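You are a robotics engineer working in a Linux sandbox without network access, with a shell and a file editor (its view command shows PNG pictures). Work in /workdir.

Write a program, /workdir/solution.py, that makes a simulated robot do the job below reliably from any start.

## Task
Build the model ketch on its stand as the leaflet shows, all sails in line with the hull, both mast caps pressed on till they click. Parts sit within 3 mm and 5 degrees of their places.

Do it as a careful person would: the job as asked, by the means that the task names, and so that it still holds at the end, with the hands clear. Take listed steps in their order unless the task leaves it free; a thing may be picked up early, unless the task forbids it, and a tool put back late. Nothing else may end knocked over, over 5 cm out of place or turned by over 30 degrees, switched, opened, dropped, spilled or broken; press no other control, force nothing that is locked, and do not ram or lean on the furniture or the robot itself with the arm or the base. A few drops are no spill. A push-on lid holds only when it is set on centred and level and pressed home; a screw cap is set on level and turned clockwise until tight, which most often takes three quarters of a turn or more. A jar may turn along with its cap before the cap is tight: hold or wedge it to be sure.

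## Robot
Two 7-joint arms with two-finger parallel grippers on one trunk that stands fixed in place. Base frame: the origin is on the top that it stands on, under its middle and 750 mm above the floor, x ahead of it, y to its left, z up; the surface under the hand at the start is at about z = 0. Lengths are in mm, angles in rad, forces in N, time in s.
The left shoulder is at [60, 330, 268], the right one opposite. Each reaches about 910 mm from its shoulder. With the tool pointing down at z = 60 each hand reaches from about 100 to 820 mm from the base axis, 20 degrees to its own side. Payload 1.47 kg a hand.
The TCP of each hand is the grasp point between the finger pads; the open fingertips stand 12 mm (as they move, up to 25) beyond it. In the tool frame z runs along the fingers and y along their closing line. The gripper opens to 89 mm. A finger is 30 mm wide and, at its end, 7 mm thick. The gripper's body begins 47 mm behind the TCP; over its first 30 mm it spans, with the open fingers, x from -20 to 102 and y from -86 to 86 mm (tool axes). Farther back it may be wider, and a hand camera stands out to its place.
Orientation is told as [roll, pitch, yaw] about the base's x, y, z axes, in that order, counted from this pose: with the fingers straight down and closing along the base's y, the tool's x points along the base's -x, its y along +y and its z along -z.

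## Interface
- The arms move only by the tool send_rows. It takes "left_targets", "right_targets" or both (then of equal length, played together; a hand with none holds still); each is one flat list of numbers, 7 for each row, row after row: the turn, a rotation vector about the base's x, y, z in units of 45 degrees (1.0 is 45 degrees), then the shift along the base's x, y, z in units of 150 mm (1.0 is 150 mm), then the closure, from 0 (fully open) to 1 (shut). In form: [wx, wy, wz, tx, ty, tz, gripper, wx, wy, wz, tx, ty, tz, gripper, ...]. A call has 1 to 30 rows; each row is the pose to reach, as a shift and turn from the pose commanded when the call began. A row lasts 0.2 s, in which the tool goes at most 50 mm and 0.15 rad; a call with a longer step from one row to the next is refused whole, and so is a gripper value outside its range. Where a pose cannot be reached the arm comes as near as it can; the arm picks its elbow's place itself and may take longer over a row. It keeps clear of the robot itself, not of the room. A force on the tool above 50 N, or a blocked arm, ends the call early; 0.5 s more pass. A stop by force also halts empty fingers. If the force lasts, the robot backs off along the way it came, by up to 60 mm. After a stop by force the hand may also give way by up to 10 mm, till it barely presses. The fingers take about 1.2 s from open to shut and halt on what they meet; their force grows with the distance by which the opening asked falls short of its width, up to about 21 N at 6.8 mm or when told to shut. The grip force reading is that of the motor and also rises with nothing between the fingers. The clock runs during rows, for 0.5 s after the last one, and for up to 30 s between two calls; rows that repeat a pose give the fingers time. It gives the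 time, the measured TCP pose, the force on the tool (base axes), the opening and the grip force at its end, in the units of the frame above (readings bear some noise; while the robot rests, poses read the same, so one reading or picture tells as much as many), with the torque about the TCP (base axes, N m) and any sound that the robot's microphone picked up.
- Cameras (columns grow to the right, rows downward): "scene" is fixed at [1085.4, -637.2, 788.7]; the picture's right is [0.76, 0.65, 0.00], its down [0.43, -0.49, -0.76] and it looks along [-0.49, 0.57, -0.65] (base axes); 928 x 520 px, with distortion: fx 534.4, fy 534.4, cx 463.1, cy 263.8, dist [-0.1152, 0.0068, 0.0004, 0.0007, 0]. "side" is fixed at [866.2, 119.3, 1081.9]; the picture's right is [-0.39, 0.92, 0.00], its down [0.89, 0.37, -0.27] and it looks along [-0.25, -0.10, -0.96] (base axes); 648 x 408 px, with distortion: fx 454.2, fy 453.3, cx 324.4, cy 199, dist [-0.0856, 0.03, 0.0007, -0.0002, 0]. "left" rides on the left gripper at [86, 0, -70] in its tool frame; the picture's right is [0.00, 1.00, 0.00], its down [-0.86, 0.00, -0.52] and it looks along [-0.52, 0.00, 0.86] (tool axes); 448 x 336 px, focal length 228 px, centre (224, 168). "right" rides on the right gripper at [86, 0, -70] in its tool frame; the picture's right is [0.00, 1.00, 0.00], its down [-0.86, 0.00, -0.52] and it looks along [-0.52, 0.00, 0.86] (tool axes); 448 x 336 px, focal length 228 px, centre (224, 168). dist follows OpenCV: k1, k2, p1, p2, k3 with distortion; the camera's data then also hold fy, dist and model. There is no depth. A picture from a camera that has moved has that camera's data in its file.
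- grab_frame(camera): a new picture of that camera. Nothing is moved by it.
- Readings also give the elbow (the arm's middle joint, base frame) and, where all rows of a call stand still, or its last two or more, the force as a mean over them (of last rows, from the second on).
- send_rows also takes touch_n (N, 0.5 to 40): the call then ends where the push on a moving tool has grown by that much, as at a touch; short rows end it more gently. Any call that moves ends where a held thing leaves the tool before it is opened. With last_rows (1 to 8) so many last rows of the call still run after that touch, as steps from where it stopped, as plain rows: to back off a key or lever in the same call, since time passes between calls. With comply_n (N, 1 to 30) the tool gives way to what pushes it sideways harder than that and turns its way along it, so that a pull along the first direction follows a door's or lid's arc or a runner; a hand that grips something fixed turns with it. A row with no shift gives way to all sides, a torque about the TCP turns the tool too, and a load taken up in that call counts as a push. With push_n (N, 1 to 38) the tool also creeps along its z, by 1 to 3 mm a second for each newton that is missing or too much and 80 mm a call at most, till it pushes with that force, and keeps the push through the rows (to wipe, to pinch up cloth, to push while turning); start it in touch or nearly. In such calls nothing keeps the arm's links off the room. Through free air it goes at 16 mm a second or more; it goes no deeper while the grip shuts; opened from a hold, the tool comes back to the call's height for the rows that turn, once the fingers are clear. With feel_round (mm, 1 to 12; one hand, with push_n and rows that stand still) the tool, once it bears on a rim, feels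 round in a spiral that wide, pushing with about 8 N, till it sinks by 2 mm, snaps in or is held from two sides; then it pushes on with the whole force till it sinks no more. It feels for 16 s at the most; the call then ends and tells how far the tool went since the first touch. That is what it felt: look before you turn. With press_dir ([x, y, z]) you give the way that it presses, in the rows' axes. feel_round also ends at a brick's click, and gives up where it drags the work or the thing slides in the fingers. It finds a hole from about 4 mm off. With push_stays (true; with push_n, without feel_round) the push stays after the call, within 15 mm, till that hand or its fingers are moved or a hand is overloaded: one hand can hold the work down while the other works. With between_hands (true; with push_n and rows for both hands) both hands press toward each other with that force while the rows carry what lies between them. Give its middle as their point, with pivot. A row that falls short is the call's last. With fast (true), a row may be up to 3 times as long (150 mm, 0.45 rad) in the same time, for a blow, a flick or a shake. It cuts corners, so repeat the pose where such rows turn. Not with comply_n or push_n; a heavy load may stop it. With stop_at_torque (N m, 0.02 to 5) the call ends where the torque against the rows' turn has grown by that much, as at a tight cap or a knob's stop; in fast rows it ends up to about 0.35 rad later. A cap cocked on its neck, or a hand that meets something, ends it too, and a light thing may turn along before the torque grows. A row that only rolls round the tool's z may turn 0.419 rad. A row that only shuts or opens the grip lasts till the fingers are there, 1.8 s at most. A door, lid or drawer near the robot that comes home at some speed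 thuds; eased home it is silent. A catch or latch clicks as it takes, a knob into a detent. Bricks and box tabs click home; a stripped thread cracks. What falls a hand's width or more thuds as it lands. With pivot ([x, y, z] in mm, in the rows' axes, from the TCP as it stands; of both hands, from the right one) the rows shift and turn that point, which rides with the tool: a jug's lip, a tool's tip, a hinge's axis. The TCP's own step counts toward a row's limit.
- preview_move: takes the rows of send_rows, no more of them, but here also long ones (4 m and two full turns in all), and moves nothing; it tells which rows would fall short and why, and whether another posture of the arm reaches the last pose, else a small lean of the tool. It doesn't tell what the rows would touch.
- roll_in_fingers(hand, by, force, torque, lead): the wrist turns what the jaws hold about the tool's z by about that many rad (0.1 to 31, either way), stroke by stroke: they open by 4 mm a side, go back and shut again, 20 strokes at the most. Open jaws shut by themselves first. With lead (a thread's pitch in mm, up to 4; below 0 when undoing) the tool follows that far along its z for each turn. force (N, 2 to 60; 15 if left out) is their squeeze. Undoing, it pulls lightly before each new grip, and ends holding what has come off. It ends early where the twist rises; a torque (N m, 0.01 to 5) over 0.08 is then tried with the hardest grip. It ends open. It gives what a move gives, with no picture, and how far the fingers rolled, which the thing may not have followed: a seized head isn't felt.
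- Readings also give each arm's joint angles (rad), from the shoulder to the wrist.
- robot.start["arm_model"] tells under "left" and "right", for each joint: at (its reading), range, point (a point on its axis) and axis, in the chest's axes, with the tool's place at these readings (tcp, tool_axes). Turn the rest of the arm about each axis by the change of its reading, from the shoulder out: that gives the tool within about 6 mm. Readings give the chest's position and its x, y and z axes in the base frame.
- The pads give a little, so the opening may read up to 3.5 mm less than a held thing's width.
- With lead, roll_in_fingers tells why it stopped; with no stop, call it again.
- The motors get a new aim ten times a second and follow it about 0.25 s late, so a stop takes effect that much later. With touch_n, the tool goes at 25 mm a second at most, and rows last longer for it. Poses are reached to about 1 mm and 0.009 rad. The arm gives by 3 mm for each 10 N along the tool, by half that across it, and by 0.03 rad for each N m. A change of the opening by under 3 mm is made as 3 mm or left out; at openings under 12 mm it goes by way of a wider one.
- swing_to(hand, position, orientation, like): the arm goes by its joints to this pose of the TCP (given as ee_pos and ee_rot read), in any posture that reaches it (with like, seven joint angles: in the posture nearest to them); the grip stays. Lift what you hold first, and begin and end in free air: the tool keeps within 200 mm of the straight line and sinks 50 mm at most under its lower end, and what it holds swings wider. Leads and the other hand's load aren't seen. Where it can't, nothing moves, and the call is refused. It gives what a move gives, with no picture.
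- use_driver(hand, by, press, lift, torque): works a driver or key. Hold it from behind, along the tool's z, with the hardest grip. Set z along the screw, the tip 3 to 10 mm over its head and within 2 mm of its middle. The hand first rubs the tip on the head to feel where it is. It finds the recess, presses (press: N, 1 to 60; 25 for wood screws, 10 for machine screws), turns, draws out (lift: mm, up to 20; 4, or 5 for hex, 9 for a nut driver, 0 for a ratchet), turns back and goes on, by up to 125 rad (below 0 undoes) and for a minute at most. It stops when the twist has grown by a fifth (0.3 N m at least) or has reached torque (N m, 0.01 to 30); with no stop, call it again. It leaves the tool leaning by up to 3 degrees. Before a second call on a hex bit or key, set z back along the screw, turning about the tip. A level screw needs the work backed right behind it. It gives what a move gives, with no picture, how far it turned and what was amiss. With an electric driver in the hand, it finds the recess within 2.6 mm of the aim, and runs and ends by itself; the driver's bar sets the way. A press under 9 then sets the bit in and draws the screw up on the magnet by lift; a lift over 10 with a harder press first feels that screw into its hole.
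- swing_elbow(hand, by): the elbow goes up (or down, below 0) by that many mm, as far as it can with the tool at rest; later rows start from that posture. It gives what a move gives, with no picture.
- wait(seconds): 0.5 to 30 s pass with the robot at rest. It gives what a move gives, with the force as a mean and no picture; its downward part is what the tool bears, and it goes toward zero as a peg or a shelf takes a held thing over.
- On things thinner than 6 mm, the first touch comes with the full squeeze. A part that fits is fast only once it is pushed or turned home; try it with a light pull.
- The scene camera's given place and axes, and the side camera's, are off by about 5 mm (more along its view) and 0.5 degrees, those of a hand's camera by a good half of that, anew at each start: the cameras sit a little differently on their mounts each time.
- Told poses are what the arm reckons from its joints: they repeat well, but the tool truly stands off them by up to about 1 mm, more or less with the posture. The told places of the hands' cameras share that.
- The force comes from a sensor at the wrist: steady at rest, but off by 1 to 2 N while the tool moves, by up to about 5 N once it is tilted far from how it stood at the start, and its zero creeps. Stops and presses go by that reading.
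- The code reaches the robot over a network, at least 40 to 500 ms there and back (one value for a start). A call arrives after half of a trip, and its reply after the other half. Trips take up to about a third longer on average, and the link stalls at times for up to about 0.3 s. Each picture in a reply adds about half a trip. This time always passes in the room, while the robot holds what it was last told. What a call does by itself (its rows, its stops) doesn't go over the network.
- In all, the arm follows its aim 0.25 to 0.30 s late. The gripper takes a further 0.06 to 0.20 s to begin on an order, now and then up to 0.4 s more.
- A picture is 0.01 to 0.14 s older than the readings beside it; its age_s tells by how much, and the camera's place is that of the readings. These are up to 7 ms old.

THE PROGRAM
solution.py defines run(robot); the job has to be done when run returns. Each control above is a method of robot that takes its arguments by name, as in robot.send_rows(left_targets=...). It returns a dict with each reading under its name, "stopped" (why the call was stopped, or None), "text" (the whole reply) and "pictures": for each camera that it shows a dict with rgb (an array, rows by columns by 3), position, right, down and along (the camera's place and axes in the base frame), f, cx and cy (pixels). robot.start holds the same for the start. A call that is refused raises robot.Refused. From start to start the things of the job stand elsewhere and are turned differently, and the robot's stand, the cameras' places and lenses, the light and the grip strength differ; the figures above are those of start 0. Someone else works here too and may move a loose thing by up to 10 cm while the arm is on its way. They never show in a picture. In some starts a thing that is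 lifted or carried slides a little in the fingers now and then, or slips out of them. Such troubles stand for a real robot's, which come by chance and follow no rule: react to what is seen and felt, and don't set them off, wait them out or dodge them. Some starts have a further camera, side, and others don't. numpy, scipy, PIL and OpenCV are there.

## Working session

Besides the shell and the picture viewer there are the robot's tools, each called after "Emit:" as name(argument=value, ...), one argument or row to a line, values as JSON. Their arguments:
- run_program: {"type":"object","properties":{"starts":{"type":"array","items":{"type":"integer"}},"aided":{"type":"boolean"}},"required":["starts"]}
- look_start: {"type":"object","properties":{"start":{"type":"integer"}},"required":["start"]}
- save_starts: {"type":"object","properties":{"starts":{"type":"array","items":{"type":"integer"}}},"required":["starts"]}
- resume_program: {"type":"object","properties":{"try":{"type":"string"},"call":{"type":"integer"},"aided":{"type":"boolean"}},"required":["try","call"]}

Start 0 reads:
time: 0.0
left_ee_pos: [389.3, 250.0, 321.6]
left_ee_rot: [0.0, 0.0, 0.0]
left_ft_force: [0.0, 0.0, 0.0]
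left_torque: [0.0, 0.0, 0.0]
left_opening: 88.8
left_grip_force: 0.0
left_joint angles: [0.611, -0.501, -0.29, 2.222, -0.14, 1.405, -2.763]
left_elbow: [-11.0, 397.9, 548.9]
right_ee_pos: [425.5, -181.2, 277.6]
right_ee_rot: [0.0, 0.0, 0.0]
right_ft_force: [0.0, 0.0, 0.0]
right_torque: [0.0, 0.0, 0.0]
right_opening: 88.8
right_grip_force: 0.0
right_joint angles: [1.428, -0.469, -0.874, 2.169, -0.368, 1.307, -2.431]
right_elbow: [84.8, -437.1, 543.9]
chest position: [0.1, 0.1, 268.1]
chest axes: [[1.0, 0.0, 0.0], [0.0, 1.0, 0.0], [0.0, 0.0, 1.0]]
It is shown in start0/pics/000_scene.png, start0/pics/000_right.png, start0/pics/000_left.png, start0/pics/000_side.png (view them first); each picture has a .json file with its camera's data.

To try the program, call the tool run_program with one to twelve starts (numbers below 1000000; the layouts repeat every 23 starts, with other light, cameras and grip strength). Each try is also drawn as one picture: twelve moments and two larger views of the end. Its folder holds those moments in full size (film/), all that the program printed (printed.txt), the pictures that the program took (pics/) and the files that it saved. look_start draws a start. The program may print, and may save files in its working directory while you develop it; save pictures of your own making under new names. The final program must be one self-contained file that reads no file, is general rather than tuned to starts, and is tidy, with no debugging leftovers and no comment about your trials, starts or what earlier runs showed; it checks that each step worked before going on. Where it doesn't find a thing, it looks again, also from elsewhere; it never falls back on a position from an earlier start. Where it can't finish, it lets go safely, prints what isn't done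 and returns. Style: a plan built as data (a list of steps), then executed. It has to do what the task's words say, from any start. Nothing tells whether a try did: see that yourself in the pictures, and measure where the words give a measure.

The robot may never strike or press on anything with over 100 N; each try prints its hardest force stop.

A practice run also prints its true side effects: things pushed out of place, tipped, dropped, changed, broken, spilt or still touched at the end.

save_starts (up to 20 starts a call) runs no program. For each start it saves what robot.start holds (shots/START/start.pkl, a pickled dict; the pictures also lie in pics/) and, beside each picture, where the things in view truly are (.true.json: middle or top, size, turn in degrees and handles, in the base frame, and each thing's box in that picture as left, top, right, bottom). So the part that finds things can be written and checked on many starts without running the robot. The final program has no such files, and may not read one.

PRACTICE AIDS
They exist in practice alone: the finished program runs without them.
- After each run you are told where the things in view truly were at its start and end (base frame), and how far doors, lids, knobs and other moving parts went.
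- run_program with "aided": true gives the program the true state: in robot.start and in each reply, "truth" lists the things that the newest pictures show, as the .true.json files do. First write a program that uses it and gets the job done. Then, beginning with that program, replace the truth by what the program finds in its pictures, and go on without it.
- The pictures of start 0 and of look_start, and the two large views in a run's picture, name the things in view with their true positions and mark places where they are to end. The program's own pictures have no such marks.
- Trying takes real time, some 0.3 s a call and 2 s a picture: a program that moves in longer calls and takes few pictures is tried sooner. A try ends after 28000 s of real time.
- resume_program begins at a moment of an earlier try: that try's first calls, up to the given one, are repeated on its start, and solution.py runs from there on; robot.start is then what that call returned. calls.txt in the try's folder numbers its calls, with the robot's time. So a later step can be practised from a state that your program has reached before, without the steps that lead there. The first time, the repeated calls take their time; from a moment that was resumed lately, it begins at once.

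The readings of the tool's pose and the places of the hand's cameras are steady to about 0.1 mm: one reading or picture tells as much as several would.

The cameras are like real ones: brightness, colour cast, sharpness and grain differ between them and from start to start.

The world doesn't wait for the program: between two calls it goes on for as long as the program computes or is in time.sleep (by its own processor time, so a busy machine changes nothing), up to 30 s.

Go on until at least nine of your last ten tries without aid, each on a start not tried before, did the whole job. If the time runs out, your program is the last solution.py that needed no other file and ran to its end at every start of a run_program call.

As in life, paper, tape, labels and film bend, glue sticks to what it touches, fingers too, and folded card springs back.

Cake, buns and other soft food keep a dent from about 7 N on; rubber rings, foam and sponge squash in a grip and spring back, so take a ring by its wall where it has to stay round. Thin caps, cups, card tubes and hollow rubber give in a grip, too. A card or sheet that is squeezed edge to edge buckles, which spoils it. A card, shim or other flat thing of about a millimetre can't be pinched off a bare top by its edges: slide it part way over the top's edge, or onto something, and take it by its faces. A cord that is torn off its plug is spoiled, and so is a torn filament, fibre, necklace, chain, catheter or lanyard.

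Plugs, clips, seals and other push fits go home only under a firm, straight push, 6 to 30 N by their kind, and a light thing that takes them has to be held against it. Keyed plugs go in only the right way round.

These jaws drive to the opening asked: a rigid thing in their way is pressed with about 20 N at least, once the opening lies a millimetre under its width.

```bash
cd /workdir; ls -laR . | head -50; cat start0/pics/*.json; nproc; free -g; python3 -c "import cv2, scipy, numpy; print(cv2.__version__, scipy.__version__, numpy.__version__)"
```

```text
.:
total 16
drwxr-xr-x  4 agent agent 4096 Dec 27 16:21 .
drwxr-xr-x 22 root  root  4096 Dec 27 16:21 ..
drwxr-xr-x  2 agent agent 4096 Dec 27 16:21 pics
drwxr-xr-x  3 agent agent 4096 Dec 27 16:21 start0

./pics:
total 8
drwxr-xr-x 2 agent agent 4096 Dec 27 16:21 .
drwxr-xr-x 4 agent agent 4096 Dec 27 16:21 ..

./start0:
total 12
drwxr-xr-x 3 agent agent 4096 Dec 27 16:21 .
drwxr-xr-x 4 agent agent 4096 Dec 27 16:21 ..
drwxr-xr-x 2 agent agent 4096 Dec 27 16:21 pics

./start0/pics:
total 1500
drwxr-xr-x 2 agent agent   4096 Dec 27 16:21 .
drwxr-xr-x 3 agent agent   4096 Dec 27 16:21 ..
-rw-r--r-- 1 agent agent    192 Jan  1  1970 000_left.json
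-rw-r--r-- 1 agent agent 201956 Jan  1  1970 000_left.png
-rw-r--r-- 1 agent agent    191 Jan  1  1970 000_right.json
-rw-r--r-- 1 agent agent 211284 Jan  1  1970 000_right.png
-rw-r--r-- 1 agent agent    272 Jan  1  1970 000_scene.json
-rw-r--r-- 1 agent agent 717419 Jan  1  1970 000_scene.png
-rw-r--r-- 1 agent agent    273 Jan  1  1970 000_side.json
-rw-r--r-- 1 agent agent 370877 Jan  1  1970 000_side.png
{"position": [302.5, 249.5, 391.7], "right": [0.0008, 1.0, 0.0013], "down": [0.8564, -0.0014, 0.5163], "along": [0.5163, 0.0008, -0.8564], "f": 228.1, "cx": 224.0, "cy": 168.0, "age_s": 0.039}{"position": [339.0, -181.0, 348.7], "right": [-0.0, 1.0, 0.0009], "down": [0.8565, -0.0004, 0.5162], "along": [0.5162, 0.0008, -0.8565], "f": 228.1, "cx": 224.0, "cy": 168.0, "age_s": 0.032}{"position": [1085.4, -637.2, 788.7], "right": [0.757, 0.6535, 0.0], "down": [0.4266, -0.4941, -0.7576], "along": [-0.495, 0.5734, -0.6528], "f": 534.4, "cx": 463.1, "cy": 263.8, "fy": 534.4, "dist": [-0.1152, 0.0068, 0.0004, 0.0007, 0], "model": "radial", "age_s": 0.083}{"position": [866.2, 119.3, 1081.9], "right": [-0.3856, 0.9227, 0.0], "down": [0.8889, 0.3715, -0.2682], "along": [-0.2475, -0.1034, -0.9634], "f": 454.2, "cx": 324.4, "cy": 199.0, "fy": 453.3, "dist": [-0.0856, 0.03, 0.0007, -0.0002, 0], "model": "radial", "age_s": 0.056}2
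               total        used        free      shared  buff/cache   available
Mem:               3           0           3           0           0           3
Swap:              0           0           0
4.12.0 1.16.1 2.3.5
```

View /workdir/start0/pics/000_scene.png

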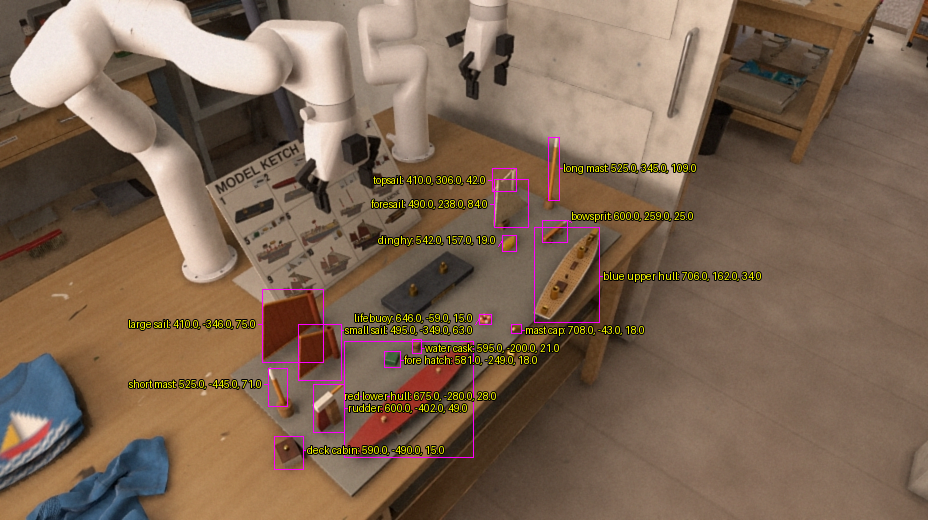

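View /workdir/start0/pics/000_right.png

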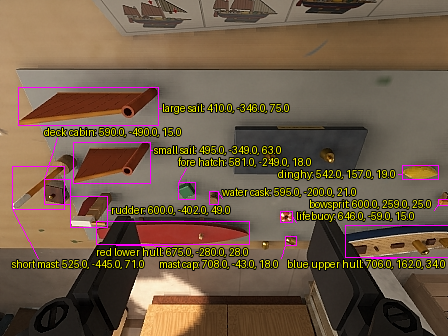

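View /workdir/start0/pics/000_left.png

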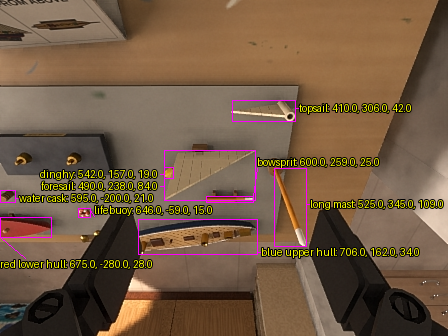

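View /workdir/start0/pics/000_side.png

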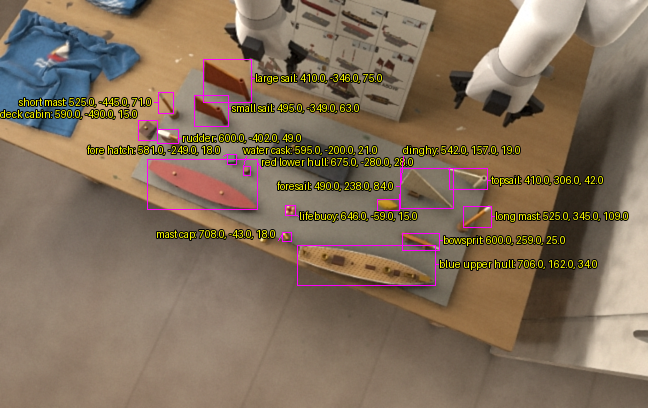

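Emit:
save_starts(
  starts=[0,1,2,3,4,5,6,7,8,9,10,11],
)

```text
shots/0: start.pkl, pics/000_scene.true.json, pics/000_right.true.json, pics/000_left.true.json, pics/000_side.true.json
shots/1: start.pkl, pics/000_scene.true.json, pics/000_right.true.json, pics/000_left.true.json, pics/000_side.true.json
shots/2: start.pkl, pics/000_scene.true.json, pics/000_right.true.json, pics/000_left.true.json, pics/000_side.true.json
shots/3: start.pkl, pics/000_scene.true.json, pics/000_right.true.json, pics/000_left.true.json, pics/000_side.true.json
shots/4: start.pkl, pics/000_scene.true.json, pics/000_right.true.json, pics/000_left.true.json, pics/000_side.true.json
shots/5: start.pkl, pics/000_scene.true.json, pics/000_right.true.json, pics/000_left.true.json, pics/000_side.true.json
shots/6: start.pkl, pics/000_scene.true.json, pics/000_right.true.json, pics/000_left.true.json, pics/000_side.true.json
shots/7: start.pkl, pics/000_scene.true.json, pics/000_right.true.json, pics/000_left.true.json, pics/000_side.true.json
shots/8: start.pkl, pics/000_scene.true.json, pics/000_right.true.json, pics/000_left.true.json, pics/000_side.true.json
shots/9: start.pkl, pics/000_scene.true.json, pics/000_right.true.json, pics/000_left.true.json, pics/000_side.true.json
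shots/10: start.pkl, pics/000_scene.true.json, pics/000_right.true.json, pics/000_left.true.json, pics/000_side.true.json
shots/11: start.pkl, pics/000_scene.true.json, pics/000_right.true.json, pics/000_left.true.json, pics/000_side.true.json
```

```bash
cd /workdir; ls -R shots/0; cat shots/0/pics/000_scene.true.json; echo; python3 -c "
import pickle
d=pickle.load(open('shots/0/start.pkl','rb'))
for k,v in d.items():
    if k=='pictures':
        for c,p in v.items(): print(c,{a:(b if a!='rgb' else b.shape) for a,b in p.items()})
    else: print(k,repr(v))
"
```

```text
shots/0:
pics
start.pkl

shots/0/pics:
000_left.json
000_left.png
000_left.true.json
000_right.json
000_right.png
000_right.true.json
000_scene.json
000_scene.png
000_scene.true.json
000_side.json
000_side.png
000_side.true.json
{"time_s": 0.0, "things": [{"name": "red lower hull", "centre": [675.0, -280.0, 28.0], "size": [295.0, 54.0, 34.0], "yaw": 90.0, "tilt": 0, "foot_top_z": [11.0, 45.0], "box": [344, 341, 473, 457]}, {"name": "blue upper hull", "centre": [706.0, 162.0, 34.0], "size": [321.0, 58.0, 46.0], "yaw": 100.0, "tilt": 0, "foot_top_z": [11.0, 57.0], "box": [534, 227, 599, 322]}, {"name": "rudder", "centre": [600.0, -402.0, 49.0], "size": [66.0, 12.0, 68.0], "yaw": 90.0, "tilt": 3, "foot_top_z": [13.0, 84.0], "box": [313, 384, 344, 432]}, {"name": "bowsprit", "centre": [600.0, 259.0, 25.0], "size": [8.0, 8.0, 95.0], "yaw": -90.0, "tilt": 90, "foot_top_z": [21.0, 29.0], "box": [542, 220, 567, 242]}, {"name": "deck cabin", "centre": [590.0, -490.0, 15.0], "size": [37.0, 31.0, 29.0], "yaw": 164.0, "tilt": 0, "foot_top_z": [0.0, 29.0], "box": [274, 436, 303, 469]}, {"name": "lifebuoy", "centre": [646.0, -59.0, 15.0], "size": [24.0, 23.0, 8.0], "yaw": -24.0, "tilt": 0, "foot_top_z": [11.0, 19.0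], "box": [479, 314, 491, 324]}, {"name": "water cask", "centre": [595.0, -200.0, 21.0], "size": [16.0, 16.0, 20.0], "yaw": -97.0, "tilt": 0, "foot_top_z": [11.0, 31.0], "box": [412, 339, 421, 353]}, {"name": "dinghy", "centre": [542.0, 157.0, 19.0], "size": [54.0, 24.0, 16.0], "yaw": -85.0, "tilt": 0, "foot_top_z": [11.0, 27.0], "box": [502, 235, 516, 251]}, {"name": "fore hatch", "centre": [581.0, -249.0, 18.0], "size": [22.0, 22.0, 14.0], "yaw": 116.0, "tilt": 0, "foot_top_z": [11.0, 25.0], "box": [384, 351, 400, 367]}, {"name": "long mast", "centre": [525.0, 345.0, 109.0], "size": [8.0, 8.0, 196.0], "yaw": 90.0, "tilt": 0, "foot_top_z": [11.0, 207.0], "box": [548, 137, 559, 200]}, {"name": "short mast", "centre": [525.0, -445.0, 71.0], "size": [8.0, 8.0, 120.0], "yaw": 90.0, "tilt": 0, "foot_top_z": [11.0, 131.0], "box": [268, 368, 287, 406]}, {"name": "large sail", "centre": [410.0, -346.0, 75.0], "size": [135.0, 14.0, 132.0], "yaw": 90.0, "tilt": 1, "foot_top_z": [8.0, 143.0], "box": [262, 289, 323, 362]}, {"name": "topsail", "centre": [410.0, 306.0, 42.0], "size": [91.0, 14.0, 63.0], "yaw": 90.0, "tilt": 1, "foot_top_z": [10.0, 74.0], "box": [492, 168, 516, 191]}, {"name": "small sail", "centre": [495.0, -349.0, 63.0], "size": [90.0, 14.0, 105.0], "yaw": 90.0, "tilt": 1, "foot_top_z": [9.0, 116.0], "box": [298, 324, 341, 380]}, {"name": "foresail", "centre": [490.0, 238.0, 84.0], "size": [139.0, 3.0, 150.0], "yaw": 90.0, "tilt": 2, "foot_top_z": [6.0, 162.0], "box": [494, 179, 528, 227]}, {"name": "mast cap", "centre": [708.0, -43.0, 18.0], "size": [15.0, 15.0, 19.0], "yaw": -34.0, "tilt": 90, "foot_top_z": [9.0, 27.0], "box": [511, 324, 521, 333]}]}
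stopped None
text 'time: 0.0\nleft_ee_pos: [389.3, 250.0, 321.6]\nleft_ee_rot: [0.0, 0.0, 0.0]\nleft_ft_force: [0.0, 0.0, 0.0]\nleft_torque: [0.0, 0.0, 0.0]\nleft_opening: 88.8\nleft_grip_force: 0.0\nleft_joint angles: [0.611, -0.501, -0.29, 2.222, -0.14, 1.405, -2.763]\nleft_elbow: [-11.0, 397.9, 548.9]\nright_ee_pos: [425.5, -181.2, 277.6]\nright_ee_rot: [0.0, 0.0, 0.0]\nright_ft_force: [0.0, 0.0, 0.0]\nright_torque: [0.0, 0.0, 0.0]\nright_opening: 88.8\nright_grip_force: 0.0\nright_joint angles: [1.428, -0.469, -0.874, 2.169, -0.368, 1.307, -2.431]\nright_elbow: [84.8, -437.1, 543.9]\nchest position: [0.1, 0.1, 268.1]\nchest axes: [[1.0, 0.0, 0.0], [0.0, 1.0, 0.0], [0.0, 0.0, 1.0]]'
time 0.0
left_ee_pos [389.3, 250.0, 321.6]
left_ee_rot [0.0, 0.0, 0.0]
left_ft_force [0.0, 0.0, 0.0]
left_torque [0.0, 0.0, 0.0]
left_opening 88.8
left_grip_force 0.0
left_joint angles [0.611, -0.501, -0.29, 2.222, -0.14, 1.405, -2.763]
left_elbow [-11.0, 397.9, 548.9]
right_ee_pos [425.5, -181.2, 277.6]
right_ee_rot [0.0, 0.0, 0.0]
right_ft_force [0.0, 0.0, 0.0]
right_torque [0.0, 0.0, 0.0]
right_opening 88.8
right_grip_force 0.0
right_joint angles [1.428, -0.469, -0.874, 2.169, -0.368, 1.307, -2.431]
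right_elbow [84.8, -437.1, 543.9]
chest position [0.1, 0.1, 268.1]
chest axes [[1.0, 0.0, 0.0], [0.0, 1.0, 0.0], [0.0, 0.0, 1.0]]
scene {'position': array([1085.4, -637.2,  788.7]), 'right': array([0.757 , 0.6535, 0.    ]), 'down': array([ 0.4266, -0.4941, -0.7576]), 'along': array([-0.495 ,  0.5734, -0.6528]), 'f': 534.4, 'cx': 463.1, 'cy': 263.8, 'fy': 534.4, 'dist': array([-0.1152,  0.0068,  0.0004,  0.0007,  0.    ]), 'model': 'radial', 'age_s': 0.083, 'rgb': (520, 928, 3)}
right {'position': array([ 339. , -181. ,  348.7]), 'right': array([-0.e+00,  1.e+00,  9.e-04]), 'down': array([ 8.565e-01, -4.000e-04,  5.162e-01]), 'along': array([ 5.162e-01,  8.000e-04, -8.565e-01]), 'f': 228.1, 'cx': 224.0, 'cy': 168.0, 'age_s': 0.032, 'rgb': (336, 448, 3)}
left {'position': array([302.5, 249.5, 391.7]), 'right': array([8.0e-04, 1.0e+00, 1.3e-03]), 'down': array([ 0.8564, -0.0014,  0.5163]), 'along': array([ 5.163e-01,  8.000e-04, -8.564e-01]), 'f': 228.1, 'cx': 224.0, 'cy': 168.0, 'age_s': 0.039, 'rgb': (336, 448, 3)}
side {'position': array([ 866.2,  119.3, 1081.9]), 'right': array([-0.3856,  0.9227,  0.    ]), 'down': array([ 0.8889,  0.3715, -0.2682]), 'along': array([-0.2475, -0.1034, -0.9634]), 'f': 454.2, 'cx': 324.4, 'cy': 199.0, 'fy': 453.3, 'dist': array([-0.0856,  0.03  ,  0.0007, -0.0002,  0.    ]), 'model': 'radial', 'age_s': 0.056, 'rgb': (408, 648, 3)}
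arm_model {'left': {'at': [0.61156, -0.50178, -0.2892, 2.2218, -0.13945, 1.40569, -2.76233], 'range': [[-3.05433, 3.05433], [-2.02458, 2.05949], [-3.05433, 3.05433], [-0.05236, 3.15905], [-3.05433, 3.05433], [-1.65806, 3.10669], [-3.05433, 3.05433]], 'point': [[60.0, 330.0, 0.0], [60.0, 330.0, 0.0], [-55.4, 410.9, 256.9], [-10.7, 397.8, 281.1], [318.9, 278.0, 300.4], [318.9, 278.0, 300.4], [389.4, 249.9, 203.4]], 'axis': [[0.0, 0.0, -1.0], [0.5741, 0.8188, 0.0], [0.3938, -0.2761, -0.8767], [0.3455, 0.9283, -0.1372], [-0.9162, 0.3653, 0.1647], [0.3704, 0.9289, 0.0], [0.0003, -0.0001, 1.0]], 'slides': [False, False, False, False, False, False, False], 'tcp': [389.4, 249.9, 53.6], 'tool_axes': [[-1.0, 0.0002, 0.0003], [0.0002, 1.0, 0.0001], [-0.0003, 0.0001, -1.0]]}, 'right': {'at': [1.42698, -0.47037, -0.87389, 2.1691, -0.36809, 1.30673, -2.43089], 'range': [[-3.05433, 3.05433], [-2.02458, 2.05949], [-3.05433, 3.05433], [-0.05236, 3.15905], [-3.05433, 3.05433], [-1.65806, 3.10669], [-3.05433, 3.05433]], 'point': [[60.0, -330.0, 0.0], [60.0, -330.0, 0.0], [41.0, -461.4, 261.2], [85.1, -437.5, 276.5], [368.2, -230.5, 256.6], [368.2, -230.5, 256.6], [425.7, -181.0, 159.5]], 'axis': [[0.0, 0.0, 1.0], [-0.9897, 0.1432, 0.0], [-0.0649, -0.4485, 0.8914], [-0.5373, 0.7684, 0.3475], [0.7313, 0.6298, -0.2618], [-0.6525, 0.7578, 0.0002], [-0.0007, -0.0004, -1.0]], 'slides': [False, False, False, False, False, False, False], 'tcp': [425.6, -181.1, 9.7], 'tool_axes': [[-1.0, -0.0002, 0.0007], [-0.0002, 1.0, -0.0004], [-0.0007, -0.0004, -1.0]]}}
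```

Emit:
save_starts(
  starts=[12,13,14,15,16,17,18,19,20,21,22],
)

```text
shots/12: start.pkl, pics/000_scene.true.json, pics/000_right.true.json, pics/000_left.true.json, pics/000_side.true.json
start 13: the simulator could not run this start; take another
shots/14: start.pkl, pics/000_scene.true.json, pics/000_right.true.json, pics/000_left.true.json, pics/000_side.true.json
shots/15: start.pkl, pics/000_scene.true.json, pics/000_right.true.json, pics/000_left.true.json, pics/000_side.true.json
shots/16: start.pkl, pics/000_scene.true.json, pics/000_right.true.json, pics/000_left.true.json, pics/000_side.true.json
shots/17: start.pkl, pics/000_scene.true.json, pics/000_right.true.json, pics/000_left.true.json, pics/000_side.true.json
shots/18: start.pkl, pics/000_scene.true.json, pics/000_right.true.json, pics/000_left.true.json, pics/000_side.true.json
shots/19: start.pkl, pics/000_scene.true.json, pics/000_right.true.json, pics/000_left.true.json, pics/000_side.true.json
shots/20: start.pkl, pics/000_scene.true.json, pics/000_right.true.json, pics/000_left.true.json, pics/000_side.true.json
shots/21: start.pkl, pics/000_scene.true.json, pics/000_right.true.json, pics/000_left.true.json, pics/000_side.true.json
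shots/22: start.pkl, pics/000_scene.true.json, pics/000_right.true.json, pics/000_left.true.json, pics/000_side.true.json
```

```bash
cd /workdir; python3 -c "
import json,glob,os
for s in range(23):
    if not os.path.exists(f'shots/{s}/start.pkl'): continue
    T={}
    for c in ['scene','side','left','right']:
        f=f'shots/{s}/pics/000_{c}.true.json'
        if not os.path.exists(f): continue
        cnt={}
        for t in json.load(open(f))['things']:
            T[(t['name'],tuple(t['centre']))]=t
    print('START',s, os.path.exists(f'shots/{s}/pics/000_side.json'))
    for k in sorted(T):
        t=T[k]; print('   ',t['name'],t['centre'],t['size'],t['yaw'],t['tilt'],t['foot_top_z'], {a:b for a,b in t.items() if a not in ('name','centre','size','yaw','tilt','foot_top_z','box')} or '')
" > all_truth.txt; head -130 all_truth.txt
```

```text
START 0 True
    blue upper hull [706.0, 162.0, 34.0] [321.0, 58.0, 46.0] 100.0 0 [11.0, 57.0] 
    bowsprit [600.0, 259.0, 25.0] [8.0, 8.0, 95.0] -90.0 90 [21.0, 29.0] 
    deck cabin [590.0, -490.0, 15.0] [37.0, 31.0, 29.0] 164.0 0 [0.0, 29.0] 
    dinghy [542.0, 157.0, 19.0] [54.0, 24.0, 16.0] -85.0 0 [11.0, 27.0] 
    fore hatch [581.0, -249.0, 18.0] [22.0, 22.0, 14.0] 116.0 0 [11.0, 25.0] 
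    foresail [490.0, 238.0, 84.0] [139.0, 3.0, 150.0] 90.0 2 [6.0, 162.0] 
    large sail [410.0, -346.0, 75.0] [135.0, 14.0, 132.0] 90.0 1 [8.0, 143.0] 
    lifebuoy [646.0, -59.0, 15.0] [24.0, 23.0, 8.0] -24.0 0 [11.0, 19.0] 
    long mast [525.0, 345.0, 109.0] [8.0, 8.0, 196.0] 90.0 0 [11.0, 207.0] 
    mast cap [708.0, -43.0, 18.0] [15.0, 15.0, 19.0] -34.0 90 [9.0, 27.0] 
    red lower hull [675.0, -280.0, 28.0] [295.0, 54.0, 34.0] 90.0 0 [11.0, 45.0] 
    rudder [600.0, -402.0, 49.0] [66.0, 12.0, 68.0] 90.0 3 [13.0, 84.0] 
    short mast [525.0, -445.0, 71.0] [8.0, 8.0, 120.0] 90.0 0 [11.0, 131.0] 
    small sail [495.0, -349.0, 63.0] [90.0, 14.0, 105.0] 90.0 1 [9.0, 116.0] 
    topsail [410.0, 306.0, 42.0] [91.0, 14.0, 63.0] 90.0 1 [10.0, 74.0] 
    water cask [595.0, -200.0, 21.0] [16.0, 16.0, 20.0] -97.0 0 [11.0, 31.0] 
START 1 True
    blue upper hull [725.0, 180.0, 34.0] [321.0, 58.0, 46.0] 90.0 0 [11.0, 57.0] 
    bowsprit [650.0, 259.0, 25.0] [8.0, 8.0, 95.0] -82.0 90 [21.0, 29.0] 
    deck cabin [618.0, -312.0, 25.0] [37.0, 31.0, 29.0] -87.0 0 [11.0, 40.0] 
    dinghy [780.0, -77.0, 14.0] [54.0, 24.0, 16.0] 98.0 35 [-2.0, 29.0] 
    fore hatch [600.0, 125.0, 18.0] [22.0, 22.0, 14.0] -138.0 0 [11.0, 25.0] 
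    foresail [540.0, 238.0, 84.0] [139.0, 3.0, 150.0] 90.0 2 [6.0, 162.0] 
    large sail [460.0, -346.0, 75.0] [135.0, 14.0, 132.0] 90.0 1 [8.0, 143.0] 
    lifebuoy [707.0, -103.0, 15.0] [24.0, 23.0, 8.0] -119.0 0 [11.0, 19.0] 
    long mast [575.0, 345.0, 109.0] [8.0, 8.0, 196.0] 90.0 0 [11.0, 207.0] 
    mast cap [666.0, 136.0, 18.0] [15.0, 15.0, 19.0] 44.0 90 [9.0, 27.0] 
    red lower hull [725.0, -280.0, 28.0] [295.0, 54.0, 34.0] 90.0 0 [11.0, 45.0] 
    rudder [650.0, -402.0, 49.0] [66.0, 12.0, 68.0] 90.0 3 [13.0, 84.0] 
    short mast [575.0, -445.0, 71.0] [8.0, 8.0, 120.0] 90.0 0 [11.0, 131.0] 
    small sail [545.0, -349.0, 63.0] [90.0, 14.0, 105.0] 90.0 1 [9.0, 116.0] 
    topsail [460.0, 306.0, 42.0] [91.0, 14.0, 63.0] 90.0 1 [10.0, 74.0] 
    water cask [656.0, -201.0, 21.0] [16.0, 16.0, 20.0] -142.0 0 [11.0, 31.0] 
START 2 True
    blue upper hull [713.0, 96.0, 34.0] [321.0, 58.0, 46.0] -90.0 0 [11.0, 57.0] 
    bowsprit [600.0, 159.0, 25.0] [8.0, 8.0, 95.0] -89.0 90 [21.0, 29.0] 
    deck cabin [547.0, -444.0, 25.0] [37.0, 31.0, 29.0] 115.0 0 [11.0, 40.0] 
    dinghy [551.0, -22.0, 19.0] [54.0, 24.0, 16.0] -78.0 0 [11.0, 27.0] 
    fore hatch [628.0, -69.0, 18.0] [22.0, 22.0, 14.0] 2.0 0 [11.0, 25.0] 
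    foresail [490.0, 138.0, 84.0] [139.0, 3.0, 150.0] 90.0 2 [6.0, 162.0] 
    large sail [410.0, -446.0, 75.0] [135.0, 14.0, 132.0] 90.0 1 [8.0, 143.0] 
    lifebuoy [558.0, -351.0, 15.0] [24.0, 23.0, 8.0] -149.0 0 [11.0, 19.0] 
    long mast [525.0, 245.0, 109.0] [8.0, 8.0, 196.0] 90.0 0 [11.0, 207.0] 
    mast cap [598.0, 269.0, 18.0] [15.0, 15.0, 19.0] 29.0 90 [8.0, 28.0] 
    red lower hull [675.0, -380.0, 28.0] [295.0, 54.0, 34.0] 90.0 0 [11.0, 45.0] 
    rudder [600.0, -502.0, 49.0] [66.0, 12.0, 68.0] 90.0 3 [13.0, 84.0] 
    short mast [525.0, -545.0, 71.0] [8.0, 8.0, 120.0] 90.0 0 [11.0, 131.0] 
    small sail [495.0, -449.0, 63.0] [90.0, 14.0, 105.0] 90.0 1 [10.0, 116.0] 
    topsail [410.0, 206.0, 42.0] [91.0, 14.0, 63.0] 90.0 1 [10.0, 74.0] 
    water cask [599.0, 18.0, 21.0] [16.0, 16.0, 20.0] -69.0 0 [11.0, 31.0] 
START 3 True
    blue upper hull [760.0, 197.0, 34.0] [321.0, 58.0, 46.0] 88.0 0 [11.0, 57.0] 
    bowsprit [650.0, 159.0, 25.0] [8.0, 8.0, 95.0] -92.0 90 [21.0, 29.0] 
    deck cabin [604.0, -370.0, 25.0] [37.0, 31.0, 29.0] -78.0 0 [11.0, 40.0] 
    dinghy [761.0, -136.0, 19.0] [54.0, 24.0, 16.0] 165.0 0 [11.0, 27.0] 
    fore hatch [675.0, -154.0, 18.0] [22.0, 22.0, 14.0] -110.0 0 [11.0, 25.0] 
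    foresail [540.0, 138.0, 84.0] [139.0, 3.0, 150.0] 90.0 2 [6.0, 162.0] 
    large sail [460.0, -446.0, 75.0] [135.0, 14.0, 132.0] 90.0 1 [8.0, 143.0] 
    lifebuoy [722.0, -202.0, 15.0] [24.0, 23.0, 8.0] 163.0 0 [11.0, 19.0] 
    long mast [575.0, 245.0, 109.0] [8.0, 8.0, 196.0] 90.0 0 [11.0, 207.0] 
    mast cap [689.0, 51.0, 18.0] [15.0, 15.0, 19.0] -27.0 87 [8.0, 28.0] 
    red lower hull [725.0, -380.0, 28.0] [295.0, 54.0, 34.0] 90.0 0 [11.0, 45.0] 
    rudder [650.0, -502.0, 49.0] [66.0, 12.0, 68.0] 90.0 3 [13.0, 84.0] 
    short mast [575.0, -545.0, 71.0] [8.0, 8.0, 120.0] 90.0 0 [11.0, 131.0] 
    small sail [545.0, -449.0, 63.0] [90.0, 14.0, 105.0] 90.0 1 [9.0, 116.0] 
    topsail [460.0, 206.0, 42.0] [91.0, 14.0, 63.0] 90.0 1 [10.0, 74.0] 
    water cask [756.0, -64.0, 21.0] [16.0, 16.0, 20.0] 1.0 0 [11.0, 31.0] 
START 4 True
    blue upper hull [625.0, 130.0, 34.0] [321.0, 58.0, 46.0] 90.0 0 [11.0, 57.0] 
    bowsprit [550.0, 209.0, 25.0] [8.0, 8.0, 95.0] -79.0 90 [21.0, 29.0] 
    deck cabin [500.0, -443.0, 25.0] [37.0, 31.0, 29.0] 177.0 0 [11.0, 40.0] 
    dinghy [510.0, -290.0, 19.0] [54.0, 24.0, 16.0] 156.0 0 [11.0, 27.0] 
    fore hatch [662.0, -65.0, 18.0] [22.0, 22.0, 14.0] 121.0 0 [11.0, 25.0] 
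    foresail [440.0, 188.0, 84.0] [139.0, 3.0, 150.0] 90.0 2 [6.0, 162.0] 
    large sail [360.0, -396.0, 75.0] [135.0, 14.0, 132.0] 90.0 1 [8.0, 143.0] 
    lifebuoy [683.0, -279.0, 4.0] [24.0, 23.0, 8.0] -70.0 0 [0.0, 8.0] 
    long mast [475.0, 295.0, 109.0] [8.0, 8.0, 196.0] 90.0 0 [11.0, 207.0] 
    mast cap [566.0, -272.0, 18.0] [15.0, 15.0, 19.0] -1.0 87 [8.0, 28.0] 
    red lower hull [625.0, -330.0, 28.0] [295.0, 54.0, 34.0] 90.0 0 [11.0, 45.0] 
    rudder [550.0, -452.0, 49.0] [66.0, 12.0, 68.0] 90.0 3 [13.0, 84.0] 
    short mast [475.0, -495.0, 71.0] [8.0, 8.0, 120.0] 90.0 0 [11.0, 131.0] 
    small sail [445.0, -399.0, 63.0] [90.0, 14.0, 105.0] 90.0 1 [9.0, 116.0] 
    topsail [360.0, 256.0, 42.0] [91.0, 14.0, 63.0] 90.0 1 [10.0, 74.0] 
    water cask [560.0, -80.0, 21.0] [16.0, 16.0, 20.0] 146.0 0 [11.0, 31.0] 
START 5 True
    blue upper hull [823.0, 119.0, 34.0] [321.0, 58.0, 46.0] 90.0 0 [11.0, 57.0] 
    bowsprit [750.0, 209.0, 25.0] [8.0, 8.0, 95.0] -76.0 90 [21.0, 29.0] 
    deck cabin [706.0, -571.0, 15.0] [37.0, 31.0, 29.0] -115.0 0 [0.0, 29.0] 
    dinghy [714.0, -297.0, 19.0] [54.0, 24.0, 16.0] -40.0 0 [11.0, 27.0] 
    fore hatch [735.0, -12.0, 18.0] [22.0, 22.0, 14.0] 45.0 0 [11.0, 25.0] 
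    foresail [640.0, 188.0, 84.0] [139.0, 3.0, 150.0] 90.0 2 [6.0, 162.0] 
    large sail [560.0, -396.0, 75.0] [135.0, 14.0, 132.0] 90.0 1 [8.0, 143.0] 
    lifebuoy [856.0, -77.0, 15.0] [24.0, 23.0, 8.0] 157.0 0 [11.0, 19.0] 
    long mast [675.0, 295.0, 109.0] [8.0, 8.0, 196.0] 90.0 0 [11.0, 207.0] 
    mast cap [669.0, 103.0, 18.0] [15.0, 15.0, 19.0] -166.0 90 [9.0, 27.0] 
    red lower hull [825.0, -330.0, 28.0] [295.0, 54.0, 34.0] 90.0 0 [11.0, 45.0] 
    rudder [750.0, -452.0, 49.0] [66.0, 12.0, 68.0] 90.0 3 [13.0, 84.0] 
    short mast [675.0, -495.0, 71.0] [8.0, 8.0, 120.0] 90.0 0 [11.0, 131.0] 
    small sail [645.0, -399.0, 63.0] [90.0, 14.0, 105.0] 90.0 1 [9.0, 116.0] 
    topsail [560.0, 256.0, 42.0] [91.0, 14.0, 63.0] 90.0 1 [10.0, 74.0] 
    water cask [672.0, 40.0, 21.0] [16.0, 16.0, 20.0] 34.0 0 [11.0, 31.0] 
START 6 True
    blue upper hull [659.0, 64.0, 34.0] [321.0, 58.0, 46.0] -89.0 0 [11.0, 57.0] 
    bowsprit [550.0, 209.0, 25.0] [8.0, 8.0, 95.0] -87.0 90 [21.0, 29.0] 
    deck cabin [437.0, -512.0, 25.0] [37.0, 31.0, 29.0] 92.0 0 [11.0, 40.0] 
    dinghy [684.0, -155.0, 15.0] [54.0, 24.0, 16.0] 1.0 15 [0.0, 30.0] 
    fore hatch [538.0, -120.0, 18.0] [22.0, 22.0, 14.0] -167.0 0 [11.0, 25.0] 
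    foresail [440.0, 188.0, 84.0] [139.0, 3.0, 150.0] 90.0 2 [6.0, 162.0] 
    large sail [360.0, -396.0, 75.0] [135.0, 14.0, 132.0] 90.0 1 [8.0, 143.0] 
    lifebuoy [481.0, -263.0, 15.0] [24.0, 23.0, 8.0] 64.0 0 [11.0, 19.0] 
    long mast [475.0, 295.0, 109.0] [8.0, 8.0, 196.0] 90.0 0 [11.0, 207.0] 
    mast cap [571.0, -50.0, 18.0] [15.0, 15.0, 19.0] 148.0 87 [8.0, 28.0] 
    red lower hull [625.0, -330.0, 28.0] [295.0, 54.0, 34.0] 90.0 0 [11.0, 45.0] 
    rudder [550.0, -452.0, 49.0] [66.0, 12.0, 68.0] 90.0 3 [13.0, 84.0] 
    short mast [475.0, -495.0, 71.0] [8.0, 8.0, 120.0] 90.0 0 [11.0, 131.0] 
    small sail [445.0, -399.0, 63.0] [90.0, 14.0, 105.0] 90.0 1 [9.0, 116.0] 
    topsail [360.0, 256.0, 42.0] [91.0, 14.0, 63.0] 90.0 1 [10.0, 74.0] 
    water cask [694.0, -272.0, 8.0] [16.0, 16.0, 20.0] -92.0 90 [-2.0, 17.0] 
START 7 True
    blue upper hull [675.0, 180.0, 34.0] [321.0, 58.0, 46.0] 90.0 0 [11.0, 57.0] 
    bowsprit [600.0, 259.0, 25.0] [8.0, 8.0, 95.0] -85.0 90 [21.0, 29.0] 
    deck cabin [587.0, -507.0, 15.0] [37.0, 31.0, 29.0] 172.0 0 [0.0, 29.0] 
    dinghy [558.0, 165.0, 19.0] [54.0, 24.0, 16.0] 107.0 0 [11.0, 27.0] 
    fore hatch [540.0, 277.0, 18.0] [22.0, 22.0, 14.0] -132.0 0 [11.0, 25.0] 
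    foresail [490.0, 238.0, 84.0] [139.0, 3.0, 150.0] 90.0 2 [6.0, 162.0] 
    large sail [410.0, -346.0, 75.0] [135.0, 14.0, 132.0] 90.0 1 [8.0, 143.0] 
    lifebuoy [717.0, -172.0, 15.0] [24.0, 23.0, 8.0] 50.0 0 [11.0, 19.0] 
    long mast [525.0, 345.0, 109.0] [8.0, 8.0, 196.0] 90.0 0 [11.0, 207.0] 
    mast cap [672.0, -76.0, 18.0] [15.0, 15.0, 19.0] -97.0 87 [8.0, 28.0] 
```

```bash
cd /workdir; mkdir -p v; python3 -c "
import cv2,numpy as np,os
ims=[]
for s in [0,1,2,3,4,5]:
    ims.append(cv2.imread(f'shots/{s}/pics/000_scene.png'))
print([i.shape for i in ims])
ims=[cv2.resize(i,(928,520)) for i in ims]
cv2.imwrite('v/a.png',np.vstack([np.hstack(ims[i:i+2]) for i in (0,2,4)]))
"
```

```text
[(520, 928, 3), (520, 928, 3), (520, 928, 3), (520, 928, 3), (520, 928, 3), (520, 928, 3)]
```

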